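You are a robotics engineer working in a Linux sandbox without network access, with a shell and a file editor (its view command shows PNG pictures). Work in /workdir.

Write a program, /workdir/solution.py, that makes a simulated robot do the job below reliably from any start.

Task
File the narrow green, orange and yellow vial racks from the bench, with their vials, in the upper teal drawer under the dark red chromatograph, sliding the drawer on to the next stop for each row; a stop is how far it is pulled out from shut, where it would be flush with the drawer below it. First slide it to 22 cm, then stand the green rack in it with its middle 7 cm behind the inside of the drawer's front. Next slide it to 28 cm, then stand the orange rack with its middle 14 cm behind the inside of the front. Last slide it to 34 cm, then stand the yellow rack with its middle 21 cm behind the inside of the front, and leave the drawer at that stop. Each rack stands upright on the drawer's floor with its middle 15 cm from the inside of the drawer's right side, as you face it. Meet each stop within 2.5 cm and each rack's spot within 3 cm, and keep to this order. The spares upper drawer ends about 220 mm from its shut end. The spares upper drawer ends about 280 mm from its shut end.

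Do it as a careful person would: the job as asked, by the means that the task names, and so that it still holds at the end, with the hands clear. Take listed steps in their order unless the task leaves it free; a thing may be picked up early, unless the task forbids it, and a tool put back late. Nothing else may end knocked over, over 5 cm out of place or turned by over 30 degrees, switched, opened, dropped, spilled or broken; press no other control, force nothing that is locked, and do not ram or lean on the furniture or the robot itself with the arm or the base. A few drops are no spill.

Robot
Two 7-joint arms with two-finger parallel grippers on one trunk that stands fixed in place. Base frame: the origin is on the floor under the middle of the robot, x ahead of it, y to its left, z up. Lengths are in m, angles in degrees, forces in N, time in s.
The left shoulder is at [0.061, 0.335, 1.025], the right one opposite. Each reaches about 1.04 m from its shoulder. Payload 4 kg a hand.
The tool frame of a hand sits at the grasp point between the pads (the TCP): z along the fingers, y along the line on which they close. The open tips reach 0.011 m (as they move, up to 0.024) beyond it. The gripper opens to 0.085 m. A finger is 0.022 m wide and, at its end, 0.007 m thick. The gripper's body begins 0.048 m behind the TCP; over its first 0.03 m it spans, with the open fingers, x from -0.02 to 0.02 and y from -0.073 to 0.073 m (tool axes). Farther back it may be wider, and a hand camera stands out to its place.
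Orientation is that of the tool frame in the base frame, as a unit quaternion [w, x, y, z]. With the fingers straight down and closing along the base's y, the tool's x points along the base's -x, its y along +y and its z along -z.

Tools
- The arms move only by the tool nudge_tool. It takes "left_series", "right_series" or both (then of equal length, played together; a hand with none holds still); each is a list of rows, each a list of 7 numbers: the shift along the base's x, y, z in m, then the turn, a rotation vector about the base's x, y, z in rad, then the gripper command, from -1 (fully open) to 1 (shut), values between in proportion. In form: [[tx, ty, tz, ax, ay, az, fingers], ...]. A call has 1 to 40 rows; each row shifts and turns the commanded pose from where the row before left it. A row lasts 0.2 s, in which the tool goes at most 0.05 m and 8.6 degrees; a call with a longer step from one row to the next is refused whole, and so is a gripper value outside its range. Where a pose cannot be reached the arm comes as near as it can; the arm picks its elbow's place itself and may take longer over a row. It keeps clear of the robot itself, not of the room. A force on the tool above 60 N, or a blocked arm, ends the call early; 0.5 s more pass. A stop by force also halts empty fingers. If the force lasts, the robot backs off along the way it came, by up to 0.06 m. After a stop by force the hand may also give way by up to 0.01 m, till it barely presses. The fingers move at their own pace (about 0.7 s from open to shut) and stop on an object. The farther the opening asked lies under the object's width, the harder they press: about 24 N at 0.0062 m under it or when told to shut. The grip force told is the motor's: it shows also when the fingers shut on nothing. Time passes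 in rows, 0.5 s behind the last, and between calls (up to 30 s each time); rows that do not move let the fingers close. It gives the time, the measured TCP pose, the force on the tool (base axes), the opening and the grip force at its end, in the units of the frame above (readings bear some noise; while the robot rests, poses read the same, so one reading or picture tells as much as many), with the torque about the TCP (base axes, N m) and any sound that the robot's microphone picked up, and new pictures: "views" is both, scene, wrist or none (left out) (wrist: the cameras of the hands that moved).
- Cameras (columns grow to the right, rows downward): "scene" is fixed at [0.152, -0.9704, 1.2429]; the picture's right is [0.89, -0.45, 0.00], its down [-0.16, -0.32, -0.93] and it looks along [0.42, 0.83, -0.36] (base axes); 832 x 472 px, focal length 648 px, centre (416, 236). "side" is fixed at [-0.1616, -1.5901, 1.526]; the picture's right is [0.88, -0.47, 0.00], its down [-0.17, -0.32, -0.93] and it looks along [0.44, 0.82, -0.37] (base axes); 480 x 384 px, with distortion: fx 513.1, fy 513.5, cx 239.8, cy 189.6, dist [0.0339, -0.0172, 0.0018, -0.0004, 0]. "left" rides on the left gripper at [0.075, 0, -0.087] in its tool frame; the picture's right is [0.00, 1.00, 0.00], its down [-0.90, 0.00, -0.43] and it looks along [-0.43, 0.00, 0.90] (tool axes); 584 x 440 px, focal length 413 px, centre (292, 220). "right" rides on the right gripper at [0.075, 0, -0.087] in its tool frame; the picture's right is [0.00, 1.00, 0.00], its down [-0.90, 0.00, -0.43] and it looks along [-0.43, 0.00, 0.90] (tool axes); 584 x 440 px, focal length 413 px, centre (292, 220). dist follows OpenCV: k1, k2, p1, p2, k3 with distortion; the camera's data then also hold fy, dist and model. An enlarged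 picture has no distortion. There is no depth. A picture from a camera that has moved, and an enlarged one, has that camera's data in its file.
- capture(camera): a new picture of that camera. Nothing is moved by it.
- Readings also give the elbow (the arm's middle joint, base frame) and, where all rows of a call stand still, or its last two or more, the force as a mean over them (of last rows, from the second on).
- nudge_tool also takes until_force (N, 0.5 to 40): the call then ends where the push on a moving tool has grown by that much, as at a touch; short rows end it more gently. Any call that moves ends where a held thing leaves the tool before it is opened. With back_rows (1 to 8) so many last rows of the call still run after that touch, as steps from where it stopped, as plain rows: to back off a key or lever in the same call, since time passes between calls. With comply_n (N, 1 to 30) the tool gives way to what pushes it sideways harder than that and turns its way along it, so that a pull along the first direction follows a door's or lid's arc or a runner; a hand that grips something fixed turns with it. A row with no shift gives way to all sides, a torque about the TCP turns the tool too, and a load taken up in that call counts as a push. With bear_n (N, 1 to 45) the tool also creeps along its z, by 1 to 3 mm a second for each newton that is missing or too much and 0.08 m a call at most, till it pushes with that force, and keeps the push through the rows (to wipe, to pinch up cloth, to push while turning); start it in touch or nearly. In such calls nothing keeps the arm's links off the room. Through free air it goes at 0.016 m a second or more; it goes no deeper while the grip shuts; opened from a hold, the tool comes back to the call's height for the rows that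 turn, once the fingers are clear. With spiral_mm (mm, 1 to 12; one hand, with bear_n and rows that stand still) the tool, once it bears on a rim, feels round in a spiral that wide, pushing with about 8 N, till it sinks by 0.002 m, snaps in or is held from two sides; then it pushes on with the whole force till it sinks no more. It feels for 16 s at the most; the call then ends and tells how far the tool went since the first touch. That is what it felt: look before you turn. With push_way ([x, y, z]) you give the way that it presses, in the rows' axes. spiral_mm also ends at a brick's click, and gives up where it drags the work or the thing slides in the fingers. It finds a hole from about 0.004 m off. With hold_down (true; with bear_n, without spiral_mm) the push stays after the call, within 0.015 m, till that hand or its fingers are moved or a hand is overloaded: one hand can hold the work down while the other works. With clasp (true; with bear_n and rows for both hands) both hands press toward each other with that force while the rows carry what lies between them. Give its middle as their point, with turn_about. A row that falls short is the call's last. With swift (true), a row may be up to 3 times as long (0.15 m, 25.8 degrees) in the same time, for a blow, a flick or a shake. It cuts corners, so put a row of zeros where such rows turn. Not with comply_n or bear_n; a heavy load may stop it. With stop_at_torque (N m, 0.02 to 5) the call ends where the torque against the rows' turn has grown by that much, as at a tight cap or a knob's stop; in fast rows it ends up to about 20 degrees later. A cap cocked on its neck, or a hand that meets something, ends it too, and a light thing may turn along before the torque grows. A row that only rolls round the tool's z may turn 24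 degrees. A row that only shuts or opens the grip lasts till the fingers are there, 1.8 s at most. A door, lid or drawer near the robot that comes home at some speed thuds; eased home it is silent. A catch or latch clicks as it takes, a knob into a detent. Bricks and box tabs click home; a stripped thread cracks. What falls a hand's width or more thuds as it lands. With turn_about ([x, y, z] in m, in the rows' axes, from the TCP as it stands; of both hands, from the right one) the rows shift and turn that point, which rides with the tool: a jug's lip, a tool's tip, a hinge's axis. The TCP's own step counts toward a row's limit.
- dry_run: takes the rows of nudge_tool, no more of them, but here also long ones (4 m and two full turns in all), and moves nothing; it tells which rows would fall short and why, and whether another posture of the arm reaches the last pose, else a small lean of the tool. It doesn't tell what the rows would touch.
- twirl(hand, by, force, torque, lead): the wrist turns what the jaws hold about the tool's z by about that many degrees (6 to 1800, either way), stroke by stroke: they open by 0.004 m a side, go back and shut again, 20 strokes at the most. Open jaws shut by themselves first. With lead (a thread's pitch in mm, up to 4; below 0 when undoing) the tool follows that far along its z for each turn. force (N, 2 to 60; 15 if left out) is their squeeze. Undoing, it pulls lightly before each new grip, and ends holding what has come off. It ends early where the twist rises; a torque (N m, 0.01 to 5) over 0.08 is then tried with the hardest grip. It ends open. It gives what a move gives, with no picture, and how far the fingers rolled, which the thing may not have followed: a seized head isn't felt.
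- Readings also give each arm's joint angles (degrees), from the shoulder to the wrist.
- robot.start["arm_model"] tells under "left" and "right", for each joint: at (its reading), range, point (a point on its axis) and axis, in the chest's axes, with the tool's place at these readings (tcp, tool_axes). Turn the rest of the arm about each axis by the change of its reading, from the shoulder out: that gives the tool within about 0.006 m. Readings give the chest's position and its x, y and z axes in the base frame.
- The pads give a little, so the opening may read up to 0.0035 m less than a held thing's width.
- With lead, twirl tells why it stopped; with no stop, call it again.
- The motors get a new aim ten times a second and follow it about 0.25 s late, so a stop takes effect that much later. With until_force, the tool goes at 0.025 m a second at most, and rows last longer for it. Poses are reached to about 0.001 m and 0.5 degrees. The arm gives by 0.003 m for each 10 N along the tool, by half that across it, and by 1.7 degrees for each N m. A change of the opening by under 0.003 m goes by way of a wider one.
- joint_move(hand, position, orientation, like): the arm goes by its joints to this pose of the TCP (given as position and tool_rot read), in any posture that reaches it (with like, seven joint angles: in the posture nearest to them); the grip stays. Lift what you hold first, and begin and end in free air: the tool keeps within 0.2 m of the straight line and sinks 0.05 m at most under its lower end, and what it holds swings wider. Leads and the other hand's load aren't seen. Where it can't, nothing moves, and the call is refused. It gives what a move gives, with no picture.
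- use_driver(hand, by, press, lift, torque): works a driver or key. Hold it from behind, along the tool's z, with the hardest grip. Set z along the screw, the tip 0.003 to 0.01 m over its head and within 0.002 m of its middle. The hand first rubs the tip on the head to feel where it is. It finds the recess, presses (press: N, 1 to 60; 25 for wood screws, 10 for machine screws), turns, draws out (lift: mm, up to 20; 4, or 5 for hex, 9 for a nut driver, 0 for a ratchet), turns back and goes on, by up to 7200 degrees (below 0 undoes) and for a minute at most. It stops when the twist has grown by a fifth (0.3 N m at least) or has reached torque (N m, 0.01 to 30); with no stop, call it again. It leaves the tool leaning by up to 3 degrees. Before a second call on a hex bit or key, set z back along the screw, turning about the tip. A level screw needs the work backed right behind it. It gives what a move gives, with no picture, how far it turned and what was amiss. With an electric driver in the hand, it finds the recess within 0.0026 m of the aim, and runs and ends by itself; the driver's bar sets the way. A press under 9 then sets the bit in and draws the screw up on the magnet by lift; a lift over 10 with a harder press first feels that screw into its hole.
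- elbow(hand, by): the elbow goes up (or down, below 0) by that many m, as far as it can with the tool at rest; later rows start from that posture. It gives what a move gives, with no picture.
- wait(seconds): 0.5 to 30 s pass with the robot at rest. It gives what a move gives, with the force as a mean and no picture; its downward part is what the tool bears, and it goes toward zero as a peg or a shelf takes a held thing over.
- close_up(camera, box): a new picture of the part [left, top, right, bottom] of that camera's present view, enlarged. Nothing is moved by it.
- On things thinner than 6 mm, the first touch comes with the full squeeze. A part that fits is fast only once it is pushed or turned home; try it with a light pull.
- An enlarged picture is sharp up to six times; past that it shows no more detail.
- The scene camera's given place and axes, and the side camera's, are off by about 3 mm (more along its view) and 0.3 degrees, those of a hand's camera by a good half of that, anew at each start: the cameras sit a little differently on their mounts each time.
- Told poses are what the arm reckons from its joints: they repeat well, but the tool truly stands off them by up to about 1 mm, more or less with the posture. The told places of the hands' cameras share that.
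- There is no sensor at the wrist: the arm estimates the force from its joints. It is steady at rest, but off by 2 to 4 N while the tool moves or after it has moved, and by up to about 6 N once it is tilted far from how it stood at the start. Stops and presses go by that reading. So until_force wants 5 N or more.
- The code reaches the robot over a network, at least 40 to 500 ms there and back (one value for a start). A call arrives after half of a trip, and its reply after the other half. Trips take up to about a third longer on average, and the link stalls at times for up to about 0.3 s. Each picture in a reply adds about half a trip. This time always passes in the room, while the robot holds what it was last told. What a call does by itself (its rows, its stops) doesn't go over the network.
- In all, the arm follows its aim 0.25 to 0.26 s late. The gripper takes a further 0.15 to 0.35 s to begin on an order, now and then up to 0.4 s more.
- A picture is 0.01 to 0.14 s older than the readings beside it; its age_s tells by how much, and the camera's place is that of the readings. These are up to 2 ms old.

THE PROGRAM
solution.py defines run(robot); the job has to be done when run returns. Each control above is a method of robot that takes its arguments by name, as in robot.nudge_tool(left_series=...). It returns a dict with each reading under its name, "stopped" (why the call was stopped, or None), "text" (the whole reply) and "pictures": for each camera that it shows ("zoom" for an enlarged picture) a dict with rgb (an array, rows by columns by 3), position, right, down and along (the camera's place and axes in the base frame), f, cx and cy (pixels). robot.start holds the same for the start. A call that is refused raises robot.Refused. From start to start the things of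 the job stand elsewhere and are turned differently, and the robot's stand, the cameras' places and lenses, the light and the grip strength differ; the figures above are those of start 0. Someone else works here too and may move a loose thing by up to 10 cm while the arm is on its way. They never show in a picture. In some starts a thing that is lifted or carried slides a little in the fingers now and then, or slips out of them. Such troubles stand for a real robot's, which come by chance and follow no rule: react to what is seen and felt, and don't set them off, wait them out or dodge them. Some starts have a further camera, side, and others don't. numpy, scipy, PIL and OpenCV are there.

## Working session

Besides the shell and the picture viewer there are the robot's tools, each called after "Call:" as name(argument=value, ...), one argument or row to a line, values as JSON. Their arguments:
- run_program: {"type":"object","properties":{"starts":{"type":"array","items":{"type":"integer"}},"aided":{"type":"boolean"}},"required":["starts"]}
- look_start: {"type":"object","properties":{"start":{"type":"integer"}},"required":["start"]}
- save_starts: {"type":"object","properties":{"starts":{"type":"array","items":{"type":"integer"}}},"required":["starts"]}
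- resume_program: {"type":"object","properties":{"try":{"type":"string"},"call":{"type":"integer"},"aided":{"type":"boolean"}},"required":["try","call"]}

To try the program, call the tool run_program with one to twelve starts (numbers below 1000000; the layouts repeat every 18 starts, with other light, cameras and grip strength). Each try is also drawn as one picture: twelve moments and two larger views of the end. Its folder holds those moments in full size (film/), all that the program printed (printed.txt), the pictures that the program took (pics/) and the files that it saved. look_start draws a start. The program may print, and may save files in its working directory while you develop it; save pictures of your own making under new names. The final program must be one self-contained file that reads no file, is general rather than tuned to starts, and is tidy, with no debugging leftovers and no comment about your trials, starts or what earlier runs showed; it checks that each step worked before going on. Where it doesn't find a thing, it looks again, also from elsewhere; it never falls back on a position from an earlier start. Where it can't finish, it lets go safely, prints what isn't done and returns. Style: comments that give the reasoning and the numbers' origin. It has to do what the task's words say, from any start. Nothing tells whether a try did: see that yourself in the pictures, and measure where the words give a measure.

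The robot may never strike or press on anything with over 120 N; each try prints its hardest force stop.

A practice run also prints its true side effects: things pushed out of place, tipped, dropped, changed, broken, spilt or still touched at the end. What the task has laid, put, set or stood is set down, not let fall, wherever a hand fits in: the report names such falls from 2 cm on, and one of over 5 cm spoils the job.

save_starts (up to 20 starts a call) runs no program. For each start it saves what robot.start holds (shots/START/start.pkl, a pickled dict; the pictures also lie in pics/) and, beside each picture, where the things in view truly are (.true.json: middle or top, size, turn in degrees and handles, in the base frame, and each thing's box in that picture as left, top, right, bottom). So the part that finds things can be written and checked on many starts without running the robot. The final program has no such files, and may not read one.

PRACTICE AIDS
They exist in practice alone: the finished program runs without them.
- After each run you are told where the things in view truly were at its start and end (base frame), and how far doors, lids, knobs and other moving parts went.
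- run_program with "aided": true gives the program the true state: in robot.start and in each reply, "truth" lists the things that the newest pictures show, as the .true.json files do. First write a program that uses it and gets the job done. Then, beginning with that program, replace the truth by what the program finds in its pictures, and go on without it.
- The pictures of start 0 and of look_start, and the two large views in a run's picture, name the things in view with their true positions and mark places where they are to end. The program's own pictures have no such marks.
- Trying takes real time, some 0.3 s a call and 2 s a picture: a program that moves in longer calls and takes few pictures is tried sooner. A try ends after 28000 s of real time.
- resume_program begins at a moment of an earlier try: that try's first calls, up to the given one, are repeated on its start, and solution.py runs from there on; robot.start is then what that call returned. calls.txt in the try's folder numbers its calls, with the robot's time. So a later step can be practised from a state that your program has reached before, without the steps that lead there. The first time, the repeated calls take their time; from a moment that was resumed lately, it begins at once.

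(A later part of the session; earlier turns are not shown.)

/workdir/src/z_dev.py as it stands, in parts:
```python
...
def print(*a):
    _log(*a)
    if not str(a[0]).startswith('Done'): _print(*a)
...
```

View /workdir/pics/ends.png

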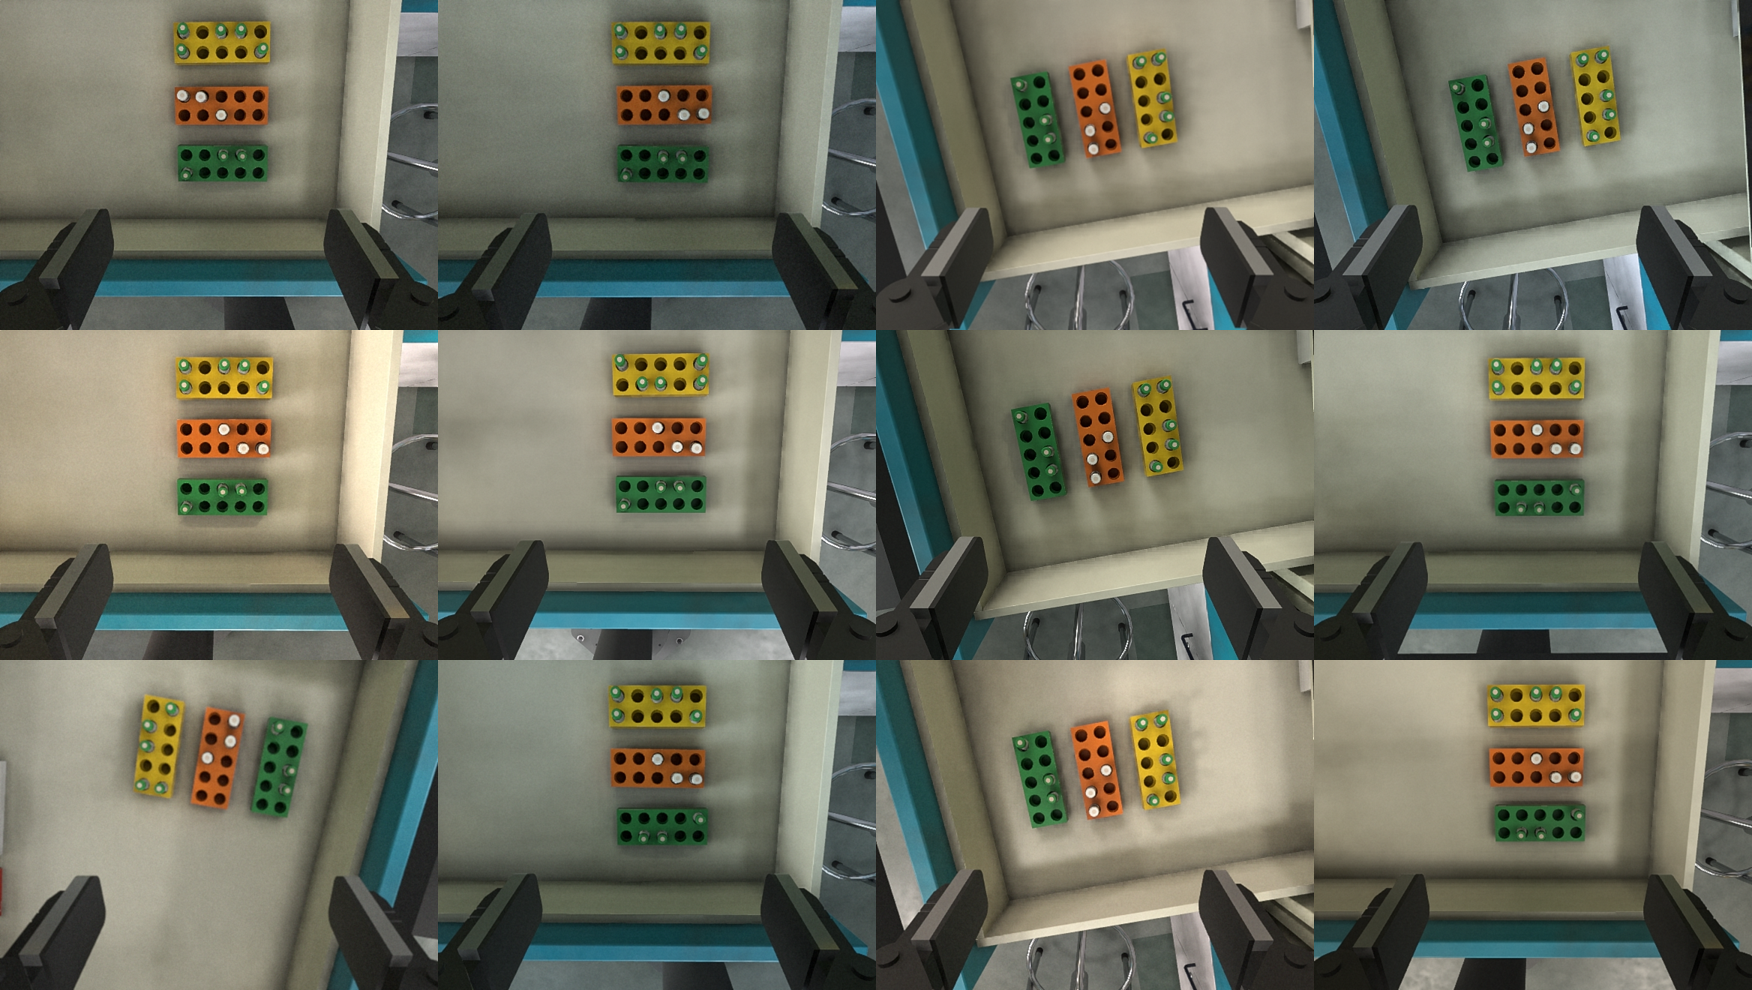

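Call:
run_program(
  starts=[123,124,125,126,127,128,7013,48211,90377,250006,613459,999331],
)

```text
start 123: the program ran to its end; ended at 327 s after 179 calls; force stops 0; side effects: none; picture: runs/016_start123/film.png
truly, at the start (base frame, m): spares upper drawer middle [0.91, 0.189, 0.734], slid to 0.08 (shut 0.0, open 0.36); vial rack middle [0.873, 0.047, 0.885], turned 0.0 degrees; spares upper drawer top [0.98, 0.189, 0.708], turned -90.0 degrees; vial rack middle [0.88, -0.09, 0.885], turned -90.0 degrees; vial rack middle [0.88, -0.23, 0.885], turned -90.0 degrees; flame chromatograph flame key middle [0.827, 0.191, 1.187], slid to -0.0 (shut 0.0, open 0.002); flame chromatograph start key middle [0.827, 0.191, 1.217], slid to -0.0 (shut 0.0, open 0.002); flame chromatograph cool key middle [0.827, 0.147, 1.187], slid to -0.0 (shut 0.0, open 0.002)
truly, at the end (base frame, m): spares upper drawer middle [0.65, 0.189, 0.734], slid to 0.3396 (shut 0.0, open 0.36); vial rack middle [0.565, -0.006, 0.718], turned 90.0 degrees; spares upper drawer top [0.72, 0.189, 0.708], turned -90.0 degrees; vial rack middle [0.634, -0.007, 0.718], turned -90.0 degrees; vial rack middle [0.705, -0.004, 0.718], turned -90.0 degrees
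truly, parts that move: spares upper drawer slides from 0 (shut) to 360 (open) mm: 80 at the start, 80 to 339.6 on the way, 339.6 at the end; flame chromatograph flame key slides from 0 (shut) to 2 (open) mm: -0 at the start, -0 to -0 on the way, -0 at the end; flame chromatograph start key slides from 0 (shut) to 2 (open) mm: -0 at the start, -0 to -0 on the way, -0 at the end; flame chromatograph cool key slides from 0 (shut) to 2 (open) mm: -0 at the start, -0 to -0 on the way, -0 at the end; flame chromatograph stop key slides from 0 (shut) to 2 (open) mm: -0 at the start, -0 to -0 on the way, -0 at the end; flame chromatograph oven door turns from 0 (shut) to 105 (open) degrees: 0 at the start, 0 to 0 on the way, 0 at the end; flame chromatograph power switch turns from 0 (shut) to 20 (open) degrees: 20 at the start, 20 to 20 on the way, 20 at the end; documents upper drawer key turns from 0 (shut) to 90 (open) degrees: -0 at the start, -0 to -0 on the way, -0 at the end
The drawer stands 8.2 cm out.
Done: find the drawer.
Done: slide the drawer to 22 cm.
Done: file the green rack.
Done: slide the drawer to 28 cm.
Done: file the orange rack.
Done: slide the drawer to 34 cm.
Done: file the yellow rack.
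Done: check it all once more.
Done: take the hands clear.
Done: keep every vial in its rack.

start 124: the program ran to its end; ended at 287 s after 154 calls; force stops 0; side effects: none; picture: runs/016_start124/film.png
truly, at the start (base frame, m): spares upper drawer middle [0.76, -0.061, 0.734], slid to 0.08 (shut 0.0, open 0.36); vial rack middle [0.726, -0.176, 0.885], turned 0.0 degrees; vial rack middle [0.73, -0.34, 0.885], turned -90.0 degrees; vial rack middle [0.73, -0.48, 0.885], turned -90.0 degrees; autosampler vial middle [0.719, -0.524, 0.896], turned 180.0 degrees; autosampler vial middle [0.719, -0.436, 0.896], turned 180.0 degrees; autosampler vial middle [0.741, -0.502, 0.896], turned 180.0 degrees; autosampler vial middle [0.741, -0.48, 0.896], turned 180.0 degrees; autosampler vial middle [0.741, -0.436, 0.896], turned 180.0 degrees; autosampler vial middle [0.719, -0.384, 0.896], turned 180.0 degrees; autosampler vial middle [0.719, -0.362, 0.896], turned 180.0 degrees; flame chromatograph power switch middle [0.675, -0.081, 0.944], turned to 20.0 degrees (shut 0.0, open 20.0); autosampler vial middle [0.741, -0.34, 0.896], turned 180.0 degrees; autosampler vial middle [0.704, -0.187, 0.896], turned -90.0 degrees; autosampler vial middle [0.726, -0.187, 0.896], turned -90.0 degrees; flame chromatograph oven door middle [0.697, 0.192, 1.106], turned to 0.0 degrees (shut 0.0, open 105.0)
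truly, at the end (base frame, m): spares upper drawer middle [0.494, -0.061, 0.734], slid to 0.3461 (shut 0.0, open 0.36); vial rack middle [0.411, -0.257, 0.718], turned 90.0 degrees; spares upper drawer top [0.564, -0.061, 0.708], turned -90.0 degrees; vial rack middle [0.477, -0.254, 0.718], turned -90.0 degrees; vial rack middle [0.549, -0.254, 0.718], turned -90.0 degrees
truly, parts that move: spares upper drawer slides from 0 (shut) to 360 (open) mm: 80 at the start, 79.8 to 346.1 on the way, 346.1 at the end; flame chromatograph power switch turns from 0 (shut) to 20 (open) degrees: 20 at the start, 20 to 20 on the way, 20 at the end; flame chromatograph oven door turns from 0 (shut) to 105 (open) degrees: 0 at the start, 0 to 0 on the way, 0 at the end; flame chromatograph flame key slides from 0 (shut) to 2 (open) mm: -0 at the start, -0 to -0 on the way, -0 at the end; flame chromatograph cool key slides from 0 (shut) to 2 (open) mm: -0 at the start, -0 to -0 on the way, -0 at the end; flame chromatograph start key slides from 0 (shut) to 2 (open) mm: -0 at the start, -0 to -0 on the way, -0 at the end; flame chromatograph stop key slides from 0 (shut) to 2 (open) mm: -0 at the start, -0 to -0 on the way, -0 at the end
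The drawer stands 8.0 cm out.
Done: find the drawer.
Done: slide the drawer to 22 cm.
Done: file the green rack.
Done: slide the drawer to 28 cm.
Done: file the orange rack.
Done: slide the drawer to 34 cm.
Done: file the yellow rack.
Done: check it all once more.
Done: take the hands clear.
Done: keep every vial in its rack.

start 125: the program ran to its end; ended at 298 s after 159 calls; force stops 0; side effects: none; picture: runs/016_start125/film.png
truly, at the start (base frame, m): spares upper drawer middle [0.848, -0.227, 0.734], slid to 0.08 (shut 0.0, open 0.36); vial rack middle [0.719, -0.292, 0.885], turned -45.0 degrees; vial rack middle [0.629, -0.403, 0.885], turned -135.0 degrees; vial rack middle [0.53, -0.502, 0.885], turned -135.0 degrees; autosampler vial middle [0.554, -0.463, 0.896], turned 135.0 degrees; autosampler vial middle [0.492, -0.525, 0.896], turned 135.0 degrees; autosampler vial middle [0.591, -0.426, 0.896], turned 135.0 degrees; autosampler vial middle [0.538, -0.51, 0.896], turned 135.0 degrees; autosampler vial middle [0.569, -0.479, 0.896], turned 135.0 degrees; autosampler vial middle [0.606, -0.411, 0.896], turned 135.0 degrees; autosampler vial middle [0.523, -0.525, 0.896], turned 135.0 degrees; flame chromatograph cool key middle [0.759, -0.198, 1.187], slid to -0.0 (shut 0.0, open 0.002); flame chromatograph flame key middle [0.79, -0.167, 1.187], slid to -0.0 (shut 0.0, open 0.002); autosampler vial middle [0.637, -0.411, 0.896], turned 135.0 degrees; flame chromatograph stop key middle [0.759, -0.198, 1.217], slid to -0.0 (shut 0.0, open 0.002); flame chromatograph start key middle [0.79, -0.167, 1.217], slid to -0.0 (shut 0.0, open 0.002)
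truly, at the end (base frame, m): spares upper drawer middle [0.663, -0.042, 0.734], slid to 0.3419 (shut 0.0, open 0.36); vial rack middle [0.467, -0.118, 0.718], turned 45.0 degrees; spares upper drawer top [0.712, -0.091, 0.708], turned -135.0 degrees; vial rack middle [0.517, -0.17, 0.718], turned -135.0 degrees; vial rack middle [0.567, -0.219, 0.718], turned -135.0 degrees; mouse mat middle [0.528, -0.761, 0.876], turned -135.0 degrees; documents upper drawer key middle [0.212, -0.7, 0.806], turned to -0.0 degrees (shut 0.0, open 90.0); computer mouse middle [0.516, -0.813, 0.897], turned -110.0 degrees; documents upper drawer middle [0.34, -0.817, 0.734], slid to 0.022 (shut 0.0, open 0.36)
truly, parts that move: spares upper drawer slides from 0 (shut) to 360 (open) mm: 80 at the start, 80 to 341.9 on the way, 341.9 at the end; flame chromatograph cool key slides from 0 (shut) to 2 (open) mm: -0 at the start, -0 to -0 on the way, -0 at the end; flame chromatograph flame key slides from 0 (shut) to 2 (open) mm: -0 at the start, -0 to -0 on the way, -0 at the end; flame chromatograph stop key slides from 0 (shut) to 2 (open) mm: -0 at the start, -0 to -0 on the way, -0 at the end; flame chromatograph start key slides from 0 (shut) to 2 (open) mm: -0 at the start, -0 to -0 on the way, -0 at the end; flame chromatograph power switch turns from 0 (shut) to 20 (open) degrees: 20 at the start, 20 to 20 on the way, 20 at the end; documents upper drawer key turns from 0 (shut) to 90 (open) degrees: -0 at the start, -0 to -0 on the way, -0 at the end; documents upper drawer slides from 0 (shut) to 360 (open) mm: 22 at the start, 22 to 22 on the way, 22 at the end
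The drawer stands 8.0 cm out.
Done: find the drawer.
Done: slide the drawer to 22 cm.
Done: file the green rack.
Done: slide the drawer to 28 cm.
Done: file the orange rack.
Done: slide the drawer to 34 cm.
Done: file the yellow rack.
Done: check it all once more.
Done: take the hands clear.
Done: keep every vial in its rack.

start 126: the program ran to its end; ended at 267 s after 158 calls; force stops 0; side effects: none; picture: runs/016_start126/film.png
truly, at the start (base frame, m): spares upper drawer middle [0.76, -0.061, 0.734], slid to 0.08 (shut 0.0, open 0.36); vial rack middle [0.732, -0.215, 0.885], turned 0.0 degrees; vial rack middle [0.73, -0.34, 0.885], turned -90.0 degrees; vial rack middle [0.73, -0.48, 0.885], turned -90.0 degrees; flame chromatograph oven door middle [0.697, 0.192, 1.106], turned to 0.0 degrees (shut 0.0, open 105.0); autosampler vial middle [0.719, -0.362, 0.896], turned 180.0 degrees; autosampler vial middle [0.719, -0.384, 0.896], turned 180.0 degrees; autosampler vial middle [0.719, -0.436, 0.896], turned 180.0 degrees; autosampler vial middle [0.741, -0.34, 0.896], turned 180.0 degrees; autosampler vial middle [0.71, -0.226, 0.896], turned -90.0 degrees; flame chromatograph power switch middle [0.675, -0.081, 0.944], turned to 20.0 degrees (shut 0.0, open 20.0); autosampler vial middle [0.719, -0.524, 0.896], turned 180.0 degrees; vial rack middle [0.85, -0.21, 0.885], turned -93.0 degrees; bench paper middle [0.895, -0.228, 0.875], its own corners [[0.798, -0.163, 0.875], [0.792, -0.283, 0.876], [0.992, -0.293, 0.875], [0.998, -0.174, 0.875]], 100% lying open
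truly, at the end (base frame, m): spares upper drawer middle [0.504, -0.061, 0.734], slid to 0.3361 (shut 0.0, open 0.36); vial rack middle [0.421, -0.26, 0.718], turned 90.0 degrees; spares upper drawer top [0.574, -0.061, 0.708], turned -90.0 degrees; vial rack middle [0.492, -0.261, 0.718], turned -90.0 degrees; vial rack middle [0.561, -0.261, 0.718], turned -90.0 degrees
truly, parts that move: spares upper drawer slides from 0 (shut) to 360 (open) mm: 80 at the start, 80 to 336.1 on the way, 336.1 at the end; flame chromatograph oven door turns from 0 (shut) to 105 (open) degrees: 0 at the start, 0 to 0 on the way, 0 at the end; flame chromatograph power switch turns from 0 (shut) to 20 (open) degrees: 20 at the start, 20 to 20 on the way, 20 at the end; spares lower drawer slides from 0 (shut) to 360 (open) mm: 0 at the start, 0 to 0 on the way, 0 at the end
The drawer stands 8.1 cm out.
Done: find the drawer.
Done: slide the drawer to 22 cm.
Done: file the green rack.
Done: slide the drawer to 28 cm.
Done: file the orange rack.
Done: slide the drawer to 34 cm.
Done: file the yellow rack.
Done: check it all once more.
Done: take the hands clear.
Done: keep every vial in its rack.

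start 127: the program ran to its end; ended at 272 s after 154 calls; force stops 0; side effects: none; picture: runs/016_start127/film.png
truly, at the start (base frame, m): spares upper drawer middle [0.81, 0.289, 0.734], slid to 0.08 (shut 0.0, open 0.36); vial rack middle [0.772, 0.126, 0.885], turned 0.0 degrees; vial rack middle [0.78, 0.01, 0.885], turned -90.0 degrees; vial rack middle [0.78, -0.13, 0.885], turned -90.0 degrees; flame chromatograph oven door middle [0.747, 0.543, 1.106], turned to 0.0 degrees (shut 0.0, open 105.0); autosampler vial middle [0.769, -0.034, 0.896], turned -180.0 degrees; autosampler vial middle [0.769, -0.012, 0.896], turned -180.0 degrees; autosampler vial middle [0.769, -0.086, 0.896], turned -180.0 degrees; autosampler vial middle [0.75, 0.115, 0.896], turned -90.0 degrees; flame chromatograph power switch middle [0.725, 0.269, 0.944], turned to 20.0 degrees (shut 0.0, open 20.0); autosampler vial middle [0.791, 0.01, 0.896], turned -180.0 degrees; autosampler vial middle [0.791, -0.086, 0.896], turned -180.0 degrees; autosampler vial middle [0.769, -0.174, 0.896], turned -180.0 degrees; autosampler vial middle [0.772, 0.115, 0.896], turned -90.0 degrees; autosampler vial middle [0.791, -0.13, 0.896], turned -180.0 degrees; autosampler vial middle [0.791, -0.152, 0.896], turned -180.0 degrees
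truly, at the end (base frame, m): spares upper drawer middle [0.553, 0.289, 0.734], slid to 0.3368 (shut 0.0, open 0.36); vial rack middle [0.468, 0.092, 0.718], turned 90.0 degrees; spares upper drawer top [0.623, 0.289, 0.708], turned -90.0 degrees; vial rack middle [0.537, 0.09, 0.718], turned 90.0 degrees; vial rack middle [0.608, 0.097, 0.718], turned -90.0 degrees; flame chromatograph oven door middle [0.747, 0.543, 1.106], turned to 0.0 degrees (shut 0.0, open 105.0)
truly, parts that move: spares upper drawer slides from 0 (shut) to 360 (open) mm: 80 at the start, 80 to 336.8 on the way, 336.8 at the end; flame chromatograph oven door turns from 0 (shut) to 105 (open) degrees: 0 at the start, 0 to 0 on the way, 0 at the end; flame chromatograph power switch turns from 0 (shut) to 20 (open) degrees: 20 at the start, 20 to 20 on the way, 20 at the end; flame chromatograph flame key slides from 0 (shut) to 2 (open) mm: -0 at the start, -0 to -0 on the way, -0 at the end; flame chromatograph start key slides from 0 (shut) to 2 (open) mm: -0 at the start, -0 to -0 on the way, -0 at the end; flame chromatograph cool key slides from 0 (shut) to 2 (open) mm: -0 at the start, -0 to -0 on the way, -0 at the end; flame chromatograph stop key slides from 0 (shut) to 2 (open) mm: -0 at the start, -0 to -0 on the way, -0 at the end; documents upper drawer key turns from 0 (shut) to 90 (open) degrees: -0 at the start, -0 to -0 on the way, -0 at the end
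The drawer stands 8.5 cm out.
Done: find the drawer.
Done: slide the drawer to 22 cm.
Done: file the green rack.
Done: slide the drawer to 28 cm.
Setback: the left hand did not get through: stopped in row 4 (left hand): the held thing left the tool; the commanded pose is now the measured one.
Done: file the orange rack.
Done: slide the drawer to 34 cm.
Done: file the yellow rack.
Done: check it all once more.
Done: take the hands clear.
Done: keep every vial in its rack.

start 128: the program ran to its end; ended at 317 s after 176 calls; force stops 0; side effects: none; picture: runs/016_start128/film.png
truly, at the start (base frame, m): spares upper drawer middle [0.86, 0.339, 0.734], slid to 0.08 (shut 0.0, open 0.36); vial rack middle [0.806, 0.226, 0.885], turned 0.0 degrees; vial rack middle [0.83, 0.06, 0.885], turned -90.0 degrees; vial rack middle [0.83, -0.08, 0.885], turned -90.0 degrees; flame chromatograph flame key middle [0.777, 0.341, 1.187], slid to -0.0 (shut 0.0, open 0.002); flame chromatograph start key middle [0.777, 0.341, 1.217], slid to -0.0 (shut 0.0, open 0.002); flame chromatograph cool key middle [0.777, 0.297, 1.187], slid to -0.0 (shut 0.0, open 0.002); flame chromatograph stop key middle [0.777, 0.297, 1.217], slid to -0.0 (shut 0.0, open 0.002); flame chromatograph power switch middle [0.775, 0.319, 0.944], turned to 20.0 degrees (shut 0.0, open 20.0)
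truly, at the end (base frame, m): spares upper drawer middle [0.604, 0.339, 0.734], slid to 0.3361 (shut 0.0, open 0.36); vial rack middle [0.521, 0.144, 0.718], turned 91.0 degrees; spares upper drawer top [0.674, 0.339, 0.708], turned -90.0 degrees; vial rack middle [0.59, 0.143, 0.718], turned 91.0 degrees; vial rack middle [0.66, 0.146, 0.718], turned -90.0 degrees
truly, parts that move: spares upper drawer slides from 0 (shut) to 360 (open) mm: 80 at the start, 80 to 336.1 on the way, 336.1 at the end; flame chromatograph flame key slides from 0 (shut) to 2 (open) mm: -0 at the start, -0 to -0 on the way, -0 at the end; flame chromatograph start key slides from 0 (shut) to 2 (open) mm: -0 at the start, -0 to -0 on the way, -0 at the end; flame chromatograph cool key slides from 0 (shut) to 2 (open) mm: -0 at the start, -0 to -0 on the way, -0 at the end; flame chromatograph stop key slides from 0 (shut) to 2 (open) mm: -0 at the start, -0 to -0 on the way, -0 at the end; flame chromatograph power switch turns from 0 (shut) to 20 (open) degrees: 20 at the start, 20 to 20 on the way, 20 at the end; flame chromatograph oven door turns from 0 (shut) to 105 (open) degrees: 0 at the start, 0 to 0 on the way, 0 at the end; documents upper drawer key turns from 0 (shut) to 90 (open) degrees: -0 at the start, -0 to -0 on the way, -0 at the end
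The drawer stands 8.1 cm out.
Done: find the drawer.
Done: slide the drawer to 22 cm.
Done: file the green rack.
Done: slide the drawer to 28 cm.
Done: file the orange rack.
Done: slide the drawer to 34 cm.
Done: file the yellow rack.
Done: check it all once more.
Done: take the hands clear.
Done: keep every vial in its rack.

start 7013: the program ran to its end; ended at 247 s after 141 calls; force stops 0; side effects: none; picture: runs/016_start7013/film.png
truly, at the start (base frame, m): spares upper drawer middle [0.71, 0.489, 0.734], slid to 0.08 (shut 0.0, open 0.36); vial rack middle [0.669, 0.313, 0.885], turned 0.0 degrees; vial rack middle [0.68, 0.21, 0.885], turned -90.0 degrees; vial rack middle [0.68, 0.07, 0.885], turned -90.0 degrees; flame chromatograph flame key middle [0.627, 0.491, 1.187], slid to -0.0 (shut 0.0, open 0.002); flame chromatograph start key middle [0.627, 0.491, 1.217], slid to -0.0 (shut 0.0, open 0.002); flame chromatograph power switch middle [0.625, 0.469, 0.944], turned to 20.0 degrees (shut 0.0, open 20.0); flame chromatograph cool key middle [0.627, 0.447, 1.187], slid to -0.0 (shut 0.0, open 0.002); flame chromatograph oven door middle [0.647, 0.742, 1.106], turned to 0.0 degrees (shut 0.0, open 105.0); flame chromatograph stop key middle [0.627, 0.447, 1.217], slid to -0.0 (shut 0.0, open 0.002); autosampler vial middle [0.669, 0.114, 0.896], turned 180.0 degrees; autosampler vial middle [0.669, 0.026, 0.896], turned 180.0 degrees; autosampler vial middle [0.669, 0.166, 0.896], turned 180.0 degrees; autosampler vial middle [0.669, 0.188, 0.896], turned 180.0 degrees; autosampler vial middle [0.691, 0.07, 0.896], turned 180.0 degrees; autosampler vial middle [0.691, 0.114, 0.896], turned 180.0 degrees
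truly, at the end (base frame, m): spares upper drawer middle [0.455, 0.489, 0.734], slid to 0.3347 (shut 0.0, open 0.36); vial rack middle [0.372, 0.296, 0.718], turned -91.0 degrees; spares upper drawer top [0.525, 0.489, 0.708], turned -90.0 degrees; vial rack middle [0.443, 0.297, 0.718], turned -91.0 degrees; vial rack middle [0.515, 0.296, 0.718], turned -91.0 degrees; flame chromatograph flame key middle [0.627, 0.491, 1.187], slid to -0.0 (shut 0.0, open 0.002); flame chromatograph start key middle [0.627, 0.491, 1.217], slid to -0.0 (shut 0.0, open 0.002); flame chromatograph oven door middle [0.647, 0.742, 1.106], turned to 0.0 degrees (shut 0.0, open 105.0); flame chromatograph cool key middle [0.627, 0.447, 1.187], slid to -0.0 (shut 0.0, open 0.002); flame chromatograph stop key middle [0.627, 0.447, 1.217], slid to -0.0 (shut 0.0, open 0.002); flame chromatograph power switch middle [0.625, 0.469, 0.944], turned to 20.0 degrees (shut 0.0, open 20.0); computer mouse middle [0.725, -0.69, 0.894], turned -80.0 degrees
truly, parts that move: spares upper drawer slides from 0 (shut) to 360 (open) mm: 80 at the start, 79.7 to 334.7 on the way, 334.7 at the end; flame chromatograph flame key slides from 0 (shut) to 2 (open) mm: -0 at the start, -0 to -0 on the way, -0 at the end; flame chromatograph start key slides from 0 (shut) to 2 (open) mm: -0 at the start, -0 to -0 on the way, -0 at the end; flame chromatograph power switch turns from 0 (shut) to 20 (open) degrees: 20 at the start, 20 to 20 on the way, 20 at the end; flame chromatograph cool key slides from 0 (shut) to 2 (open) mm: -0 at the start, -0 to -0 on the way, -0 at the end; flame chromatograph oven door turns from 0 (shut) to 105 (open) degrees: 0 at the start, 0 to 0 on the way, 0 at the end; flame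 chromatograph stop key slides from 0 (shut) to 2 (open) mm: -0 at the start, -0 to -0 on the way, -0 at the end; documents upper drawer key turns from 0 (shut) to 90 (open) degrees: -0 at the start, -0 to -0 on the way, -0 at the end
The drawer stands 8.0 cm out.
Done: find the drawer.
Done: slide the drawer to 22 cm.
Done: file the green rack.
Done: slide the drawer to 28 cm.
Done: file the orange rack.
Done: slide the drawer to 34 cm.
Done: file the yellow rack.
Done: check it all once more.
Done: take the hands clear.
Done: keep every vial in its rack.

start 48211: the program ran to its end; ended at 274 s after 150 calls; force stops 0; side effects: none; picture: runs/016_start48211/film.png
truly, at the start (base frame, m): spares upper drawer middle [0.81, 0.089, 0.734], slid to 0.08 (shut 0.0, open 0.36); vial rack middle [0.748, -0.044, 0.885], turned 0.0 degrees; vial rack middle [0.78, -0.19, 0.885], turned -90.0 degrees; vial rack middle [0.78, -0.33, 0.885], turned -90.0 degrees; flame chromatograph flame key middle [0.727, 0.091, 1.187], slid to -0.0 (shut 0.0, open 0.002); flame chromatograph start key middle [0.727, 0.091, 1.217], slid to -0.0 (shut 0.0, open 0.002); flame chromatograph cool key middle [0.727, 0.047, 1.187], slid to -0.0 (shut 0.0, open 0.002); flame chromatograph stop key middle [0.727, 0.047, 1.217], slid to -0.0 (shut 0.0, open 0.002); flame chromatograph power switch middle [0.725, 0.069, 0.944], turned to 20.0 degrees (shut 0.0, open 20.0); flame chromatograph oven door middle [0.747, 0.342, 1.106], turned to 0.0 degrees (shut 0.0, open 105.0); autosampler vial middle [0.726, -0.055, 0.896], turned -90.0 degrees; autosampler vial middle [0.769, -0.212, 0.896], turned 180.0 degrees; autosampler vial middle [0.769, -0.234, 0.896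], turned 180.0 degrees; autosampler vial middle [0.748, -0.055, 0.896], turned -90.0 degrees; autosampler vial middle [0.769, -0.286, 0.896], turned 180.0 degrees; autosampler vial middle [0.791, -0.19, 0.896], turned 180.0 degrees
truly, at the end (base frame, m): spares upper drawer middle [0.553, 0.089, 0.734], slid to 0.337 (shut 0.0, open 0.36); vial rack middle [0.471, -0.104, 0.718], turned 90.0 degrees; spares upper drawer top [0.623, 0.089, 0.708], turned -90.0 degrees; vial rack middle [0.538, -0.104, 0.718], turned -90.0 degrees; vial rack middle [0.61, -0.103, 0.718], turned -90.0 degrees
truly, parts that move: spares upper drawer slides from 0 (shut) to 360 (open) mm: 80 at the start, 80 to 337 on the way, 337 at the end; flame chromatograph flame key slides from 0 (shut) to 2 (open) mm: -0 at the start, -0 to -0 on the way, -0 at the end; flame chromatograph start key slides from 0 (shut) to 2 (open) mm: -0 at the start, -0 to -0 on the way, -0 at the end; flame chromatograph cool key slides from 0 (shut) to 2 (open) mm: -0 at the start, -0 to -0 on the way, -0 at the end; flame chromatograph stop key slides from 0 (shut) to 2 (open) mm: -0 at the start, -0 to -0 on the way, -0 at the end; flame chromatograph power switch turns from 0 (shut) to 20 (open) degrees: 20 at the start, 20 to 20 on the way, 20 at the end; flame chromatograph oven door turns from 0 (shut) to 105 (open) degrees: 0 at the start, 0 to 0 on the way, 0 at the end; documents upper drawer key turns from 0 (shut) to 90 (open) degrees: -0 at the start, -0 to -0 on the way, -0 at the end
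The drawer stands 8.1 cm out.
Done: find the drawer.
Done: slide the drawer to 22 cm.
Done: file the green rack.
Done: slide the drawer to 28 cm.
Done: file the orange rack.
Done: slide the drawer to 34 cm.
Done: file the yellow rack.
Done: check it all once more.
Done: take the hands clear.
Done: keep every vial in its rack.

start 90377: the program ran to its end; ended at 293 s after 179 calls; force stops 0; side effects: none; picture: runs/016_start90377/film.png
truly, at the start (base frame, m): spares upper drawer middle [0.848, -0.227, 0.734], slid to 0.08 (shut 0.0, open 0.36); vial rack middle [0.719, -0.292, 0.885], turned -45.0 degrees; vial rack middle [0.629, -0.403, 0.885], turned -135.0 degrees; vial rack middle [0.53, -0.502, 0.885], turned -135.0 degrees; autosampler vial middle [0.491, -0.525, 0.896], turned 135.0 degrees; autosampler vial middle [0.554, -0.463, 0.896], turned 135.0 degrees; autosampler vial middle [0.523, -0.525, 0.896], turned 135.0 degrees; autosampler vial middle [0.538, -0.51, 0.896], turned 135.0 degrees; autosampler vial middle [0.569, -0.479, 0.896], turned 135.0 degrees; autosampler vial middle [0.59, -0.426, 0.896], turned 135.0 degrees; autosampler vial middle [0.606, -0.411, 0.896], turned 135.0 degrees; autosampler vial middle [0.637, -0.411, 0.896], turned 135.0 degrees; flame chromatograph cool key middle [0.759, -0.198, 1.187], slid to -0.0 (shut 0.0, open 0.002); flame chromatograph flame key middle [0.79, -0.167, 1.187], slid to -0.0 (shut 0.0, open 0.002); flame chromatograph stop key middle [0.759, -0.198, 1.217], slid to -0.0 (shut 0.0, open 0.002); flame chromatograph start key middle [0.79, -0.167, 1.217], slid to -0.0 (shut 0.0, open 0.002)
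truly, at the end (base frame, m): spares upper drawer middle [0.668, -0.047, 0.734], slid to 0.3348 (shut 0.0, open 0.36); vial rack middle [0.472, -0.127, 0.718], turned 45.0 degrees; spares upper drawer top [0.717, -0.096, 0.708], turned -135.0 degrees; vial rack middle [0.518, -0.172, 0.718], turned -135.0 degrees; vial rack middle [0.57, -0.223, 0.718], turned -135.0 degrees; mouse mat middle [0.528, -0.762, 0.876], turned -135.0 degrees; documents upper drawer key middle [0.212, -0.7, 0.806], turned to -0.0 degrees (shut 0.0, open 90.0); computer mouse middle [0.516, -0.813, 0.897], turned -110.0 degrees; documents upper drawer middle [0.34, -0.817, 0.734], slid to 0.022 (shut 0.0, open 0.36)
truly, parts that move: spares upper drawer slides from 0 (shut) to 360 (open) mm: 80 at the start, 79.9 to 334.8 on the way, 334.8 at the end; flame chromatograph cool key slides from 0 (shut) to 2 (open) mm: -0 at the start, -0 to -0 on the way, -0 at the end; flame chromatograph flame key slides from 0 (shut) to 2 (open) mm: -0 at the start, -0 to -0 on the way, -0 at the end; flame chromatograph stop key slides from 0 (shut) to 2 (open) mm: -0 at the start, -0 to -0 on the way, -0 at the end; flame chromatograph start key slides from 0 (shut) to 2 (open) mm: -0 at the start, -0 to -0 on the way, -0 at the end; documents upper drawer slides from 0 (shut) to 360 (open) mm: 22 at the start, 22 to 22 on the way, 22 at the end; flame chromatograph power switch turns from 0 (shut) to 20 (open) degrees: 20 at the start, 20 to 20 on the way, 20 at the end; documents upper drawer key turns from 0 (shut) to 90 (open) degrees: -0 at the start, -0 to -0 on the way, -0 at the end
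The drawer stands 8.3 cm out.
Done: find the drawer.
Done: slide the drawer to 22 cm.
Done: file the green rack.
Done: slide the drawer to 28 cm.
Setback: the right hand did not get through: stopped in row 4 (right hand): the held thing left the tool; the commanded pose is now the measured one.
Setback: the right hand did not get through: stopped in row 4 (right hand): the held thing left the tool; the commanded pose is now the measured one.
Done: file the orange rack.
Done: slide the drawer to 34 cm.
Done: file the yellow rack.
Done: check it all once more.
Done: take the hands clear.
Done: keep every vial in its rack.

start 250006: the program ran to its end; ended at 246 s after 150 calls; force stops 0; side effects: none; picture: runs/016_start250006/film.png
truly, at the start (base frame, m): spares upper drawer middle [0.81, 0.089, 0.734], slid to 0.08 (shut 0.0, open 0.36); vial rack middle [0.774, -0.059, 0.885], turned 0.0 degrees; vial rack middle [0.78, -0.19, 0.885], turned -90.0 degrees; vial rack middle [0.78, -0.33, 0.885], turned -90.0 degrees; autosampler vial middle [0.769, -0.234, 0.896], turned 180.0 degrees; autosampler vial middle [0.769, -0.212, 0.896], turned 180.0 degrees; autosampler vial middle [0.769, -0.286, 0.896], turned 180.0 degrees; autosampler vial middle [0.791, -0.286, 0.896], turned 180.0 degrees; autosampler vial middle [0.791, -0.19, 0.896], turned 180.0 degrees; autosampler vial middle [0.791, -0.33, 0.896], turned 180.0 degrees; autosampler vial middle [0.769, -0.374, 0.896], turned 180.0 degrees; autosampler vial middle [0.791, -0.352, 0.896], turned 180.0 degrees; autosampler vial middle [0.752, -0.07, 0.896], turned -90.0 degrees; autosampler vial middle [0.774, -0.07, 0.896], turned -90.0 degrees; flame chromatograph oven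 door middle [0.747, 0.342, 1.106], turned to 0.0 degrees (shut 0.0, open 105.0); autosampler vial middle [0.818, -0.048, 0.896], turned -90.0 degrees
truly, at the end (base frame, m): spares upper drawer middle [0.555, 0.089, 0.734], slid to 0.3353 (shut 0.0, open 0.36); vial rack middle [0.47, -0.104, 0.718], turned 90.0 degrees; spares upper drawer top [0.625, 0.089, 0.708], turned -90.0 degrees; vial rack middle [0.539, -0.105, 0.718], turned -91.0 degrees; vial rack middle [0.609, -0.104, 0.718], turned -90.0 degrees
truly, parts that move: spares upper drawer slides from 0 (shut) to 360 (open) mm: 80 at the start, 79.6 to 335.3 on the way, 335.3 at the end; flame chromatograph oven door turns from 0 (shut) to 105 (open) degrees: 0 at the start, 0 to 0 on the way, 0 at the end; flame chromatograph flame key slides from 0 (shut) to 2 (open) mm: -0 at the start, -0 to -0 on the way, -0 at the end; flame chromatograph cool key slides from 0 (shut) to 2 (open) mm: -0 at the start, -0 to -0 on the way, -0 at the end; flame chromatograph start key slides from 0 (shut) to 2 (open) mm: -0 at the start, -0 to -0 on the way, -0 at the end; flame chromatograph stop key slides from 0 (shut) to 2 (open) mm: -0 at the start, -0 to -0 on the way, -0 at the end; documents upper drawer key turns from 0 (shut) to 90 (open) degrees: -0 at the start, -0 to -0 on the way, -0 at the end; flame chromatograph power switch turns from 0 (shut) to 20 (open) degrees: 20 at the start, 20 to 20 on the way, 20 at the end
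The drawer stands 8.0 cm out.
Done: find the drawer.
Done: slide the drawer to 22 cm.
Done: file the green rack.
Done: slide the drawer to 28 cm.
Done: file the orange rack.
Done: slide the drawer to 34 cm.
Done: file the yellow rack.
Done: check it all once more.
Done: take the hands clear.
Done: keep every vial in its rack.

start 613459: the program ran to its end; ended at 257 s after 138 calls; force stops 0; side effects: none; picture: runs/016_start613459/film.png
truly, at the start (base frame, m): spares upper drawer middle [0.81, 0.289, 0.734], slid to 0.08 (shut 0.0, open 0.36); vial rack middle [0.772, 0.126, 0.885], turned 0.0 degrees; vial rack middle [0.78, 0.01, 0.885], turned -90.0 degrees; vial rack middle [0.78, -0.13, 0.885], turned -90.0 degrees; flame chromatograph oven door middle [0.747, 0.542, 1.106], turned to 0.0 degrees (shut 0.0, open 105.0); autosampler vial middle [0.769, -0.012, 0.896], turned 180.0 degrees; autosampler vial middle [0.769, -0.034, 0.896], turned 180.0 degrees; autosampler vial middle [0.75, 0.115, 0.896], turned -90.0 degrees; autosampler vial middle [0.769, -0.086, 0.896], turned 180.0 degrees; autosampler vial middle [0.791, 0.01, 0.896], turned 180.0 degrees; autosampler vial middle [0.772, 0.115, 0.896], turned -90.0 degrees; flame chromatograph flame key middle [0.727, 0.291, 1.187], slid to -0.0 (shut 0.0, open 0.002); autosampler vial middle [0.791, -0.086, 0.896], turned 180.0 degrees; autosampler vial middle [0.769, -0.174, 0.896], turned 180.0 degrees; autosampler vial middle [0.791, -0.13, 0.896], turned 180.0 degrees; autosampler vial middle [0.791, -0.152, 0.896], turned 180.0 degrees
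truly, at the end (base frame, m): spares upper drawer middle [0.555, 0.289, 0.734], slid to 0.3348 (shut 0.0, open 0.36); vial rack middle [0.471, 0.095, 0.718], turned 90.0 degrees; spares upper drawer top [0.625, 0.289, 0.708], turned -90.0 degrees; vial rack middle [0.538, 0.093, 0.718], turned -89.0 degrees; vial rack middle [0.613, 0.096, 0.718], turned -90.0 degrees; flame chromatograph oven door middle [0.747, 0.542, 1.106], turned to 0.0 degrees (shut 0.0, open 105.0)
truly, parts that move: spares upper drawer slides from 0 (shut) to 360 (open) mm: 80 at the start, 80 to 334.8 on the way, 334.8 at the end; flame chromatograph oven door turns from 0 (shut) to 105 (open) degrees: 0 at the start, 0 to 0 on the way, 0 at the end; flame chromatograph flame key slides from 0 (shut) to 2 (open) mm: -0 at the start, -0 to -0 on the way, -0 at the end; flame chromatograph cool key slides from 0 (shut) to 2 (open) mm: -0 at the start, -0 to -0 on the way, -0 at the end; flame chromatograph power switch turns from 0 (shut) to 20 (open) degrees: 20 at the start, 20 to 20 on the way, 20 at the end; documents upper drawer key turns from 0 (shut) to 90 (open) degrees: -0 at the start, -0 to -0 on the way, -0 at the end
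The drawer stands 8.4 cm out.
Done: find the drawer.
Done: slide the drawer to 22 cm.
Done: file the green rack.
Done: slide the drawer to 28 cm.
Done: file the orange rack.
Done: slide the drawer to 34 cm.
Done: file the yellow rack.
Done: check it all once more.
Done: take the hands clear.
Done: keep every vial in its rack.

start 999331: the program ran to its end; ended at 272 s after 153 calls; force stops 0; side effects: none; picture: runs/016_start999331/film.png
truly, at the start (base frame, m): spares upper drawer middle [0.81, 0.089, 0.734], slid to 0.08 (shut 0.0, open 0.36); vial rack middle [0.748, -0.044, 0.885], turned 0.0 degrees; vial rack middle [0.78, -0.19, 0.885], turned -90.0 degrees; vial rack middle [0.78, -0.33, 0.885], turned -90.0 degrees; flame chromatograph flame key middle [0.727, 0.091, 1.187], slid to -0.0 (shut 0.0, open 0.002); flame chromatograph start key middle [0.727, 0.091, 1.217], slid to -0.0 (shut 0.0, open 0.002); flame chromatograph cool key middle [0.727, 0.047, 1.187], slid to -0.0 (shut 0.0, open 0.002); flame chromatograph stop key middle [0.727, 0.047, 1.217], slid to -0.0 (shut 0.0, open 0.002); autosampler vial middle [0.726, -0.055, 0.896], turned -90.0 degrees; autosampler vial middle [0.769, -0.212, 0.896], turned -180.0 degrees; autosampler vial middle [0.769, -0.234, 0.896], turned -180.0 degrees; autosampler vial middle [0.769, -0.286, 0.896], turned -180.0 degrees; flame chromatograph power switch middle [0.725, 0.069, 0.944], turned to 20.0 degrees (shut 0.0, open 20.0)
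truly, at the end (base frame, m): spares upper drawer middle [0.552, 0.089, 0.734], slid to 0.3375 (shut 0.0, open 0.36); vial rack middle [0.472, -0.105, 0.718], turned 90.0 degrees; spares upper drawer top [0.622, 0.089, 0.708], turned -90.0 degrees; vial rack middle [0.54, -0.103, 0.718], turned -90.0 degrees; vial rack middle [0.609, -0.104, 0.718], turned -91.0 degrees
truly, parts that move: spares upper drawer slides from 0 (shut) to 360 (open) mm: 80 at the start, 80 to 337.5 on the way, 337.5 at the end; flame chromatograph flame key slides from 0 (shut) to 2 (open) mm: -0 at the start, -0 to -0 on the way, -0 at the end; flame chromatograph start key slides from 0 (shut) to 2 (open) mm: -0 at the start, -0 to -0 on the way, -0 at the end; flame chromatograph cool key slides from 0 (shut) to 2 (open) mm: -0 at the start, -0 to -0 on the way, -0 at the end; flame chromatograph stop key slides from 0 (shut) to 2 (open) mm: -0 at the start, -0 to -0 on the way, -0 at the end; flame chromatograph power switch turns from 0 (shut) to 20 (open) degrees: 20 at the start, 20 to 20 on the way, 20 at the end; flame chromatograph oven door turns from 0 (shut) to 105 (open) degrees: 0 at the start, 0 to 0 on the way, 0 at the end; documents upper drawer key turns from 0 (shut) to 90 (open) degrees: -0 at the start, -0 to -0 on the way, -0 at the end
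The drawer stands 8.2 cm out.
Done: find the drawer.
Done: slide the drawer to 22 cm.
Done: file the green rack.
Done: slide the drawer to 28 cm.
Done: file the orange rack.
Done: slide the drawer to 34 cm.
Done: file the yellow rack.
Done: check it all once more.
Done: take the hands clear.
Done: keep every vial in its rack.
```

```bash
cd /workdir && md5sum solution.py && python3 - <<'EOF'
import numpy as np,glob
R={123:(.65,.189,.3396,.565,-.006,.634,-.007,.705,-.004),124:(.494,-.061,.3461,.411,-.257,.477,-.254,.549,-.254),125:(.663,-.042,.3419,.467,-.118,.517,-.17,.567,-.219),
126:(.504,-.061,.3361,.421,-.26,.492,-.261,.561,-.261),127:(.553,.289,.3368,.468,.092,.537,.09,.608,.097),128:(.604,.339,.3361,.521,.144,.59,.143,.66,.146),
7013:(.455,.489,.3347,.372,.296,.443,.297,.515,.296),48211:(.553,.089,.337,.471,-.104,.538,-.104,.61,-.103),90377:(.668,-.047,.3348,.472,-.127,.518,-.172,.57,-.223),
250006:(.555,.089,.3353,.47,-.104,.539,-.105,.609,-.104),613459:(.555,.289,.3348,.471,.095,.538,.093,.613,.096),999331:(.552,.089,.3375,.472,-.105,.54,-.103,.609,-.104)}
for s,r in R.items():
    a=np.radians(-45 if s%18==17 else 0); M=np.array([[np.cos(a),-np.sin(a)],[np.sin(a),np.cos(a)]])
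    e=(np.reshape(r[3:],(3,2))-r[:2])@M-[[-.09,-.195],[-.02,-.195],[.05,-.195]]
    print(s,round(1000*(r[2]-.34),1),np.round(1000*np.linalg.norm(e,axis=1)),end='; ')
from PIL import Image
tiles=[np.array(Image.open(sorted(glob.glob(f'runs/016_start{s}/pics/*.png'))[-2]).convert('RGB').resize((365,275))) for s in R]
Image.fromarray(np.vstack([np.hstack(tiles[i:i+4]) for i in (0,4,8)])).save('pics/ends.png')
EOF
```

```text
8e686a071b205a205ed59524b0c9c662  solution.py
123 -0.4 [5. 4. 5.]; 124 6.1 [7. 4. 5.]; 125 1.9 [6. 7. 8.]; 126 -3.9 [8. 9. 9.]; 127 -3.2 [5. 6. 6.]; 128 -3.9 [7. 6. 6.]; 7013 -5.3 [ 7.  9. 10.]; 48211 -3.0 [8. 5. 8.]; 90377 -5.2 [8. 2. 5.]; 250006 -4.7 [5. 4. 4.]; 613459 -5.2 [6. 3. 8.]; 999331 -2.5 [10.  9.  7.]; 
```

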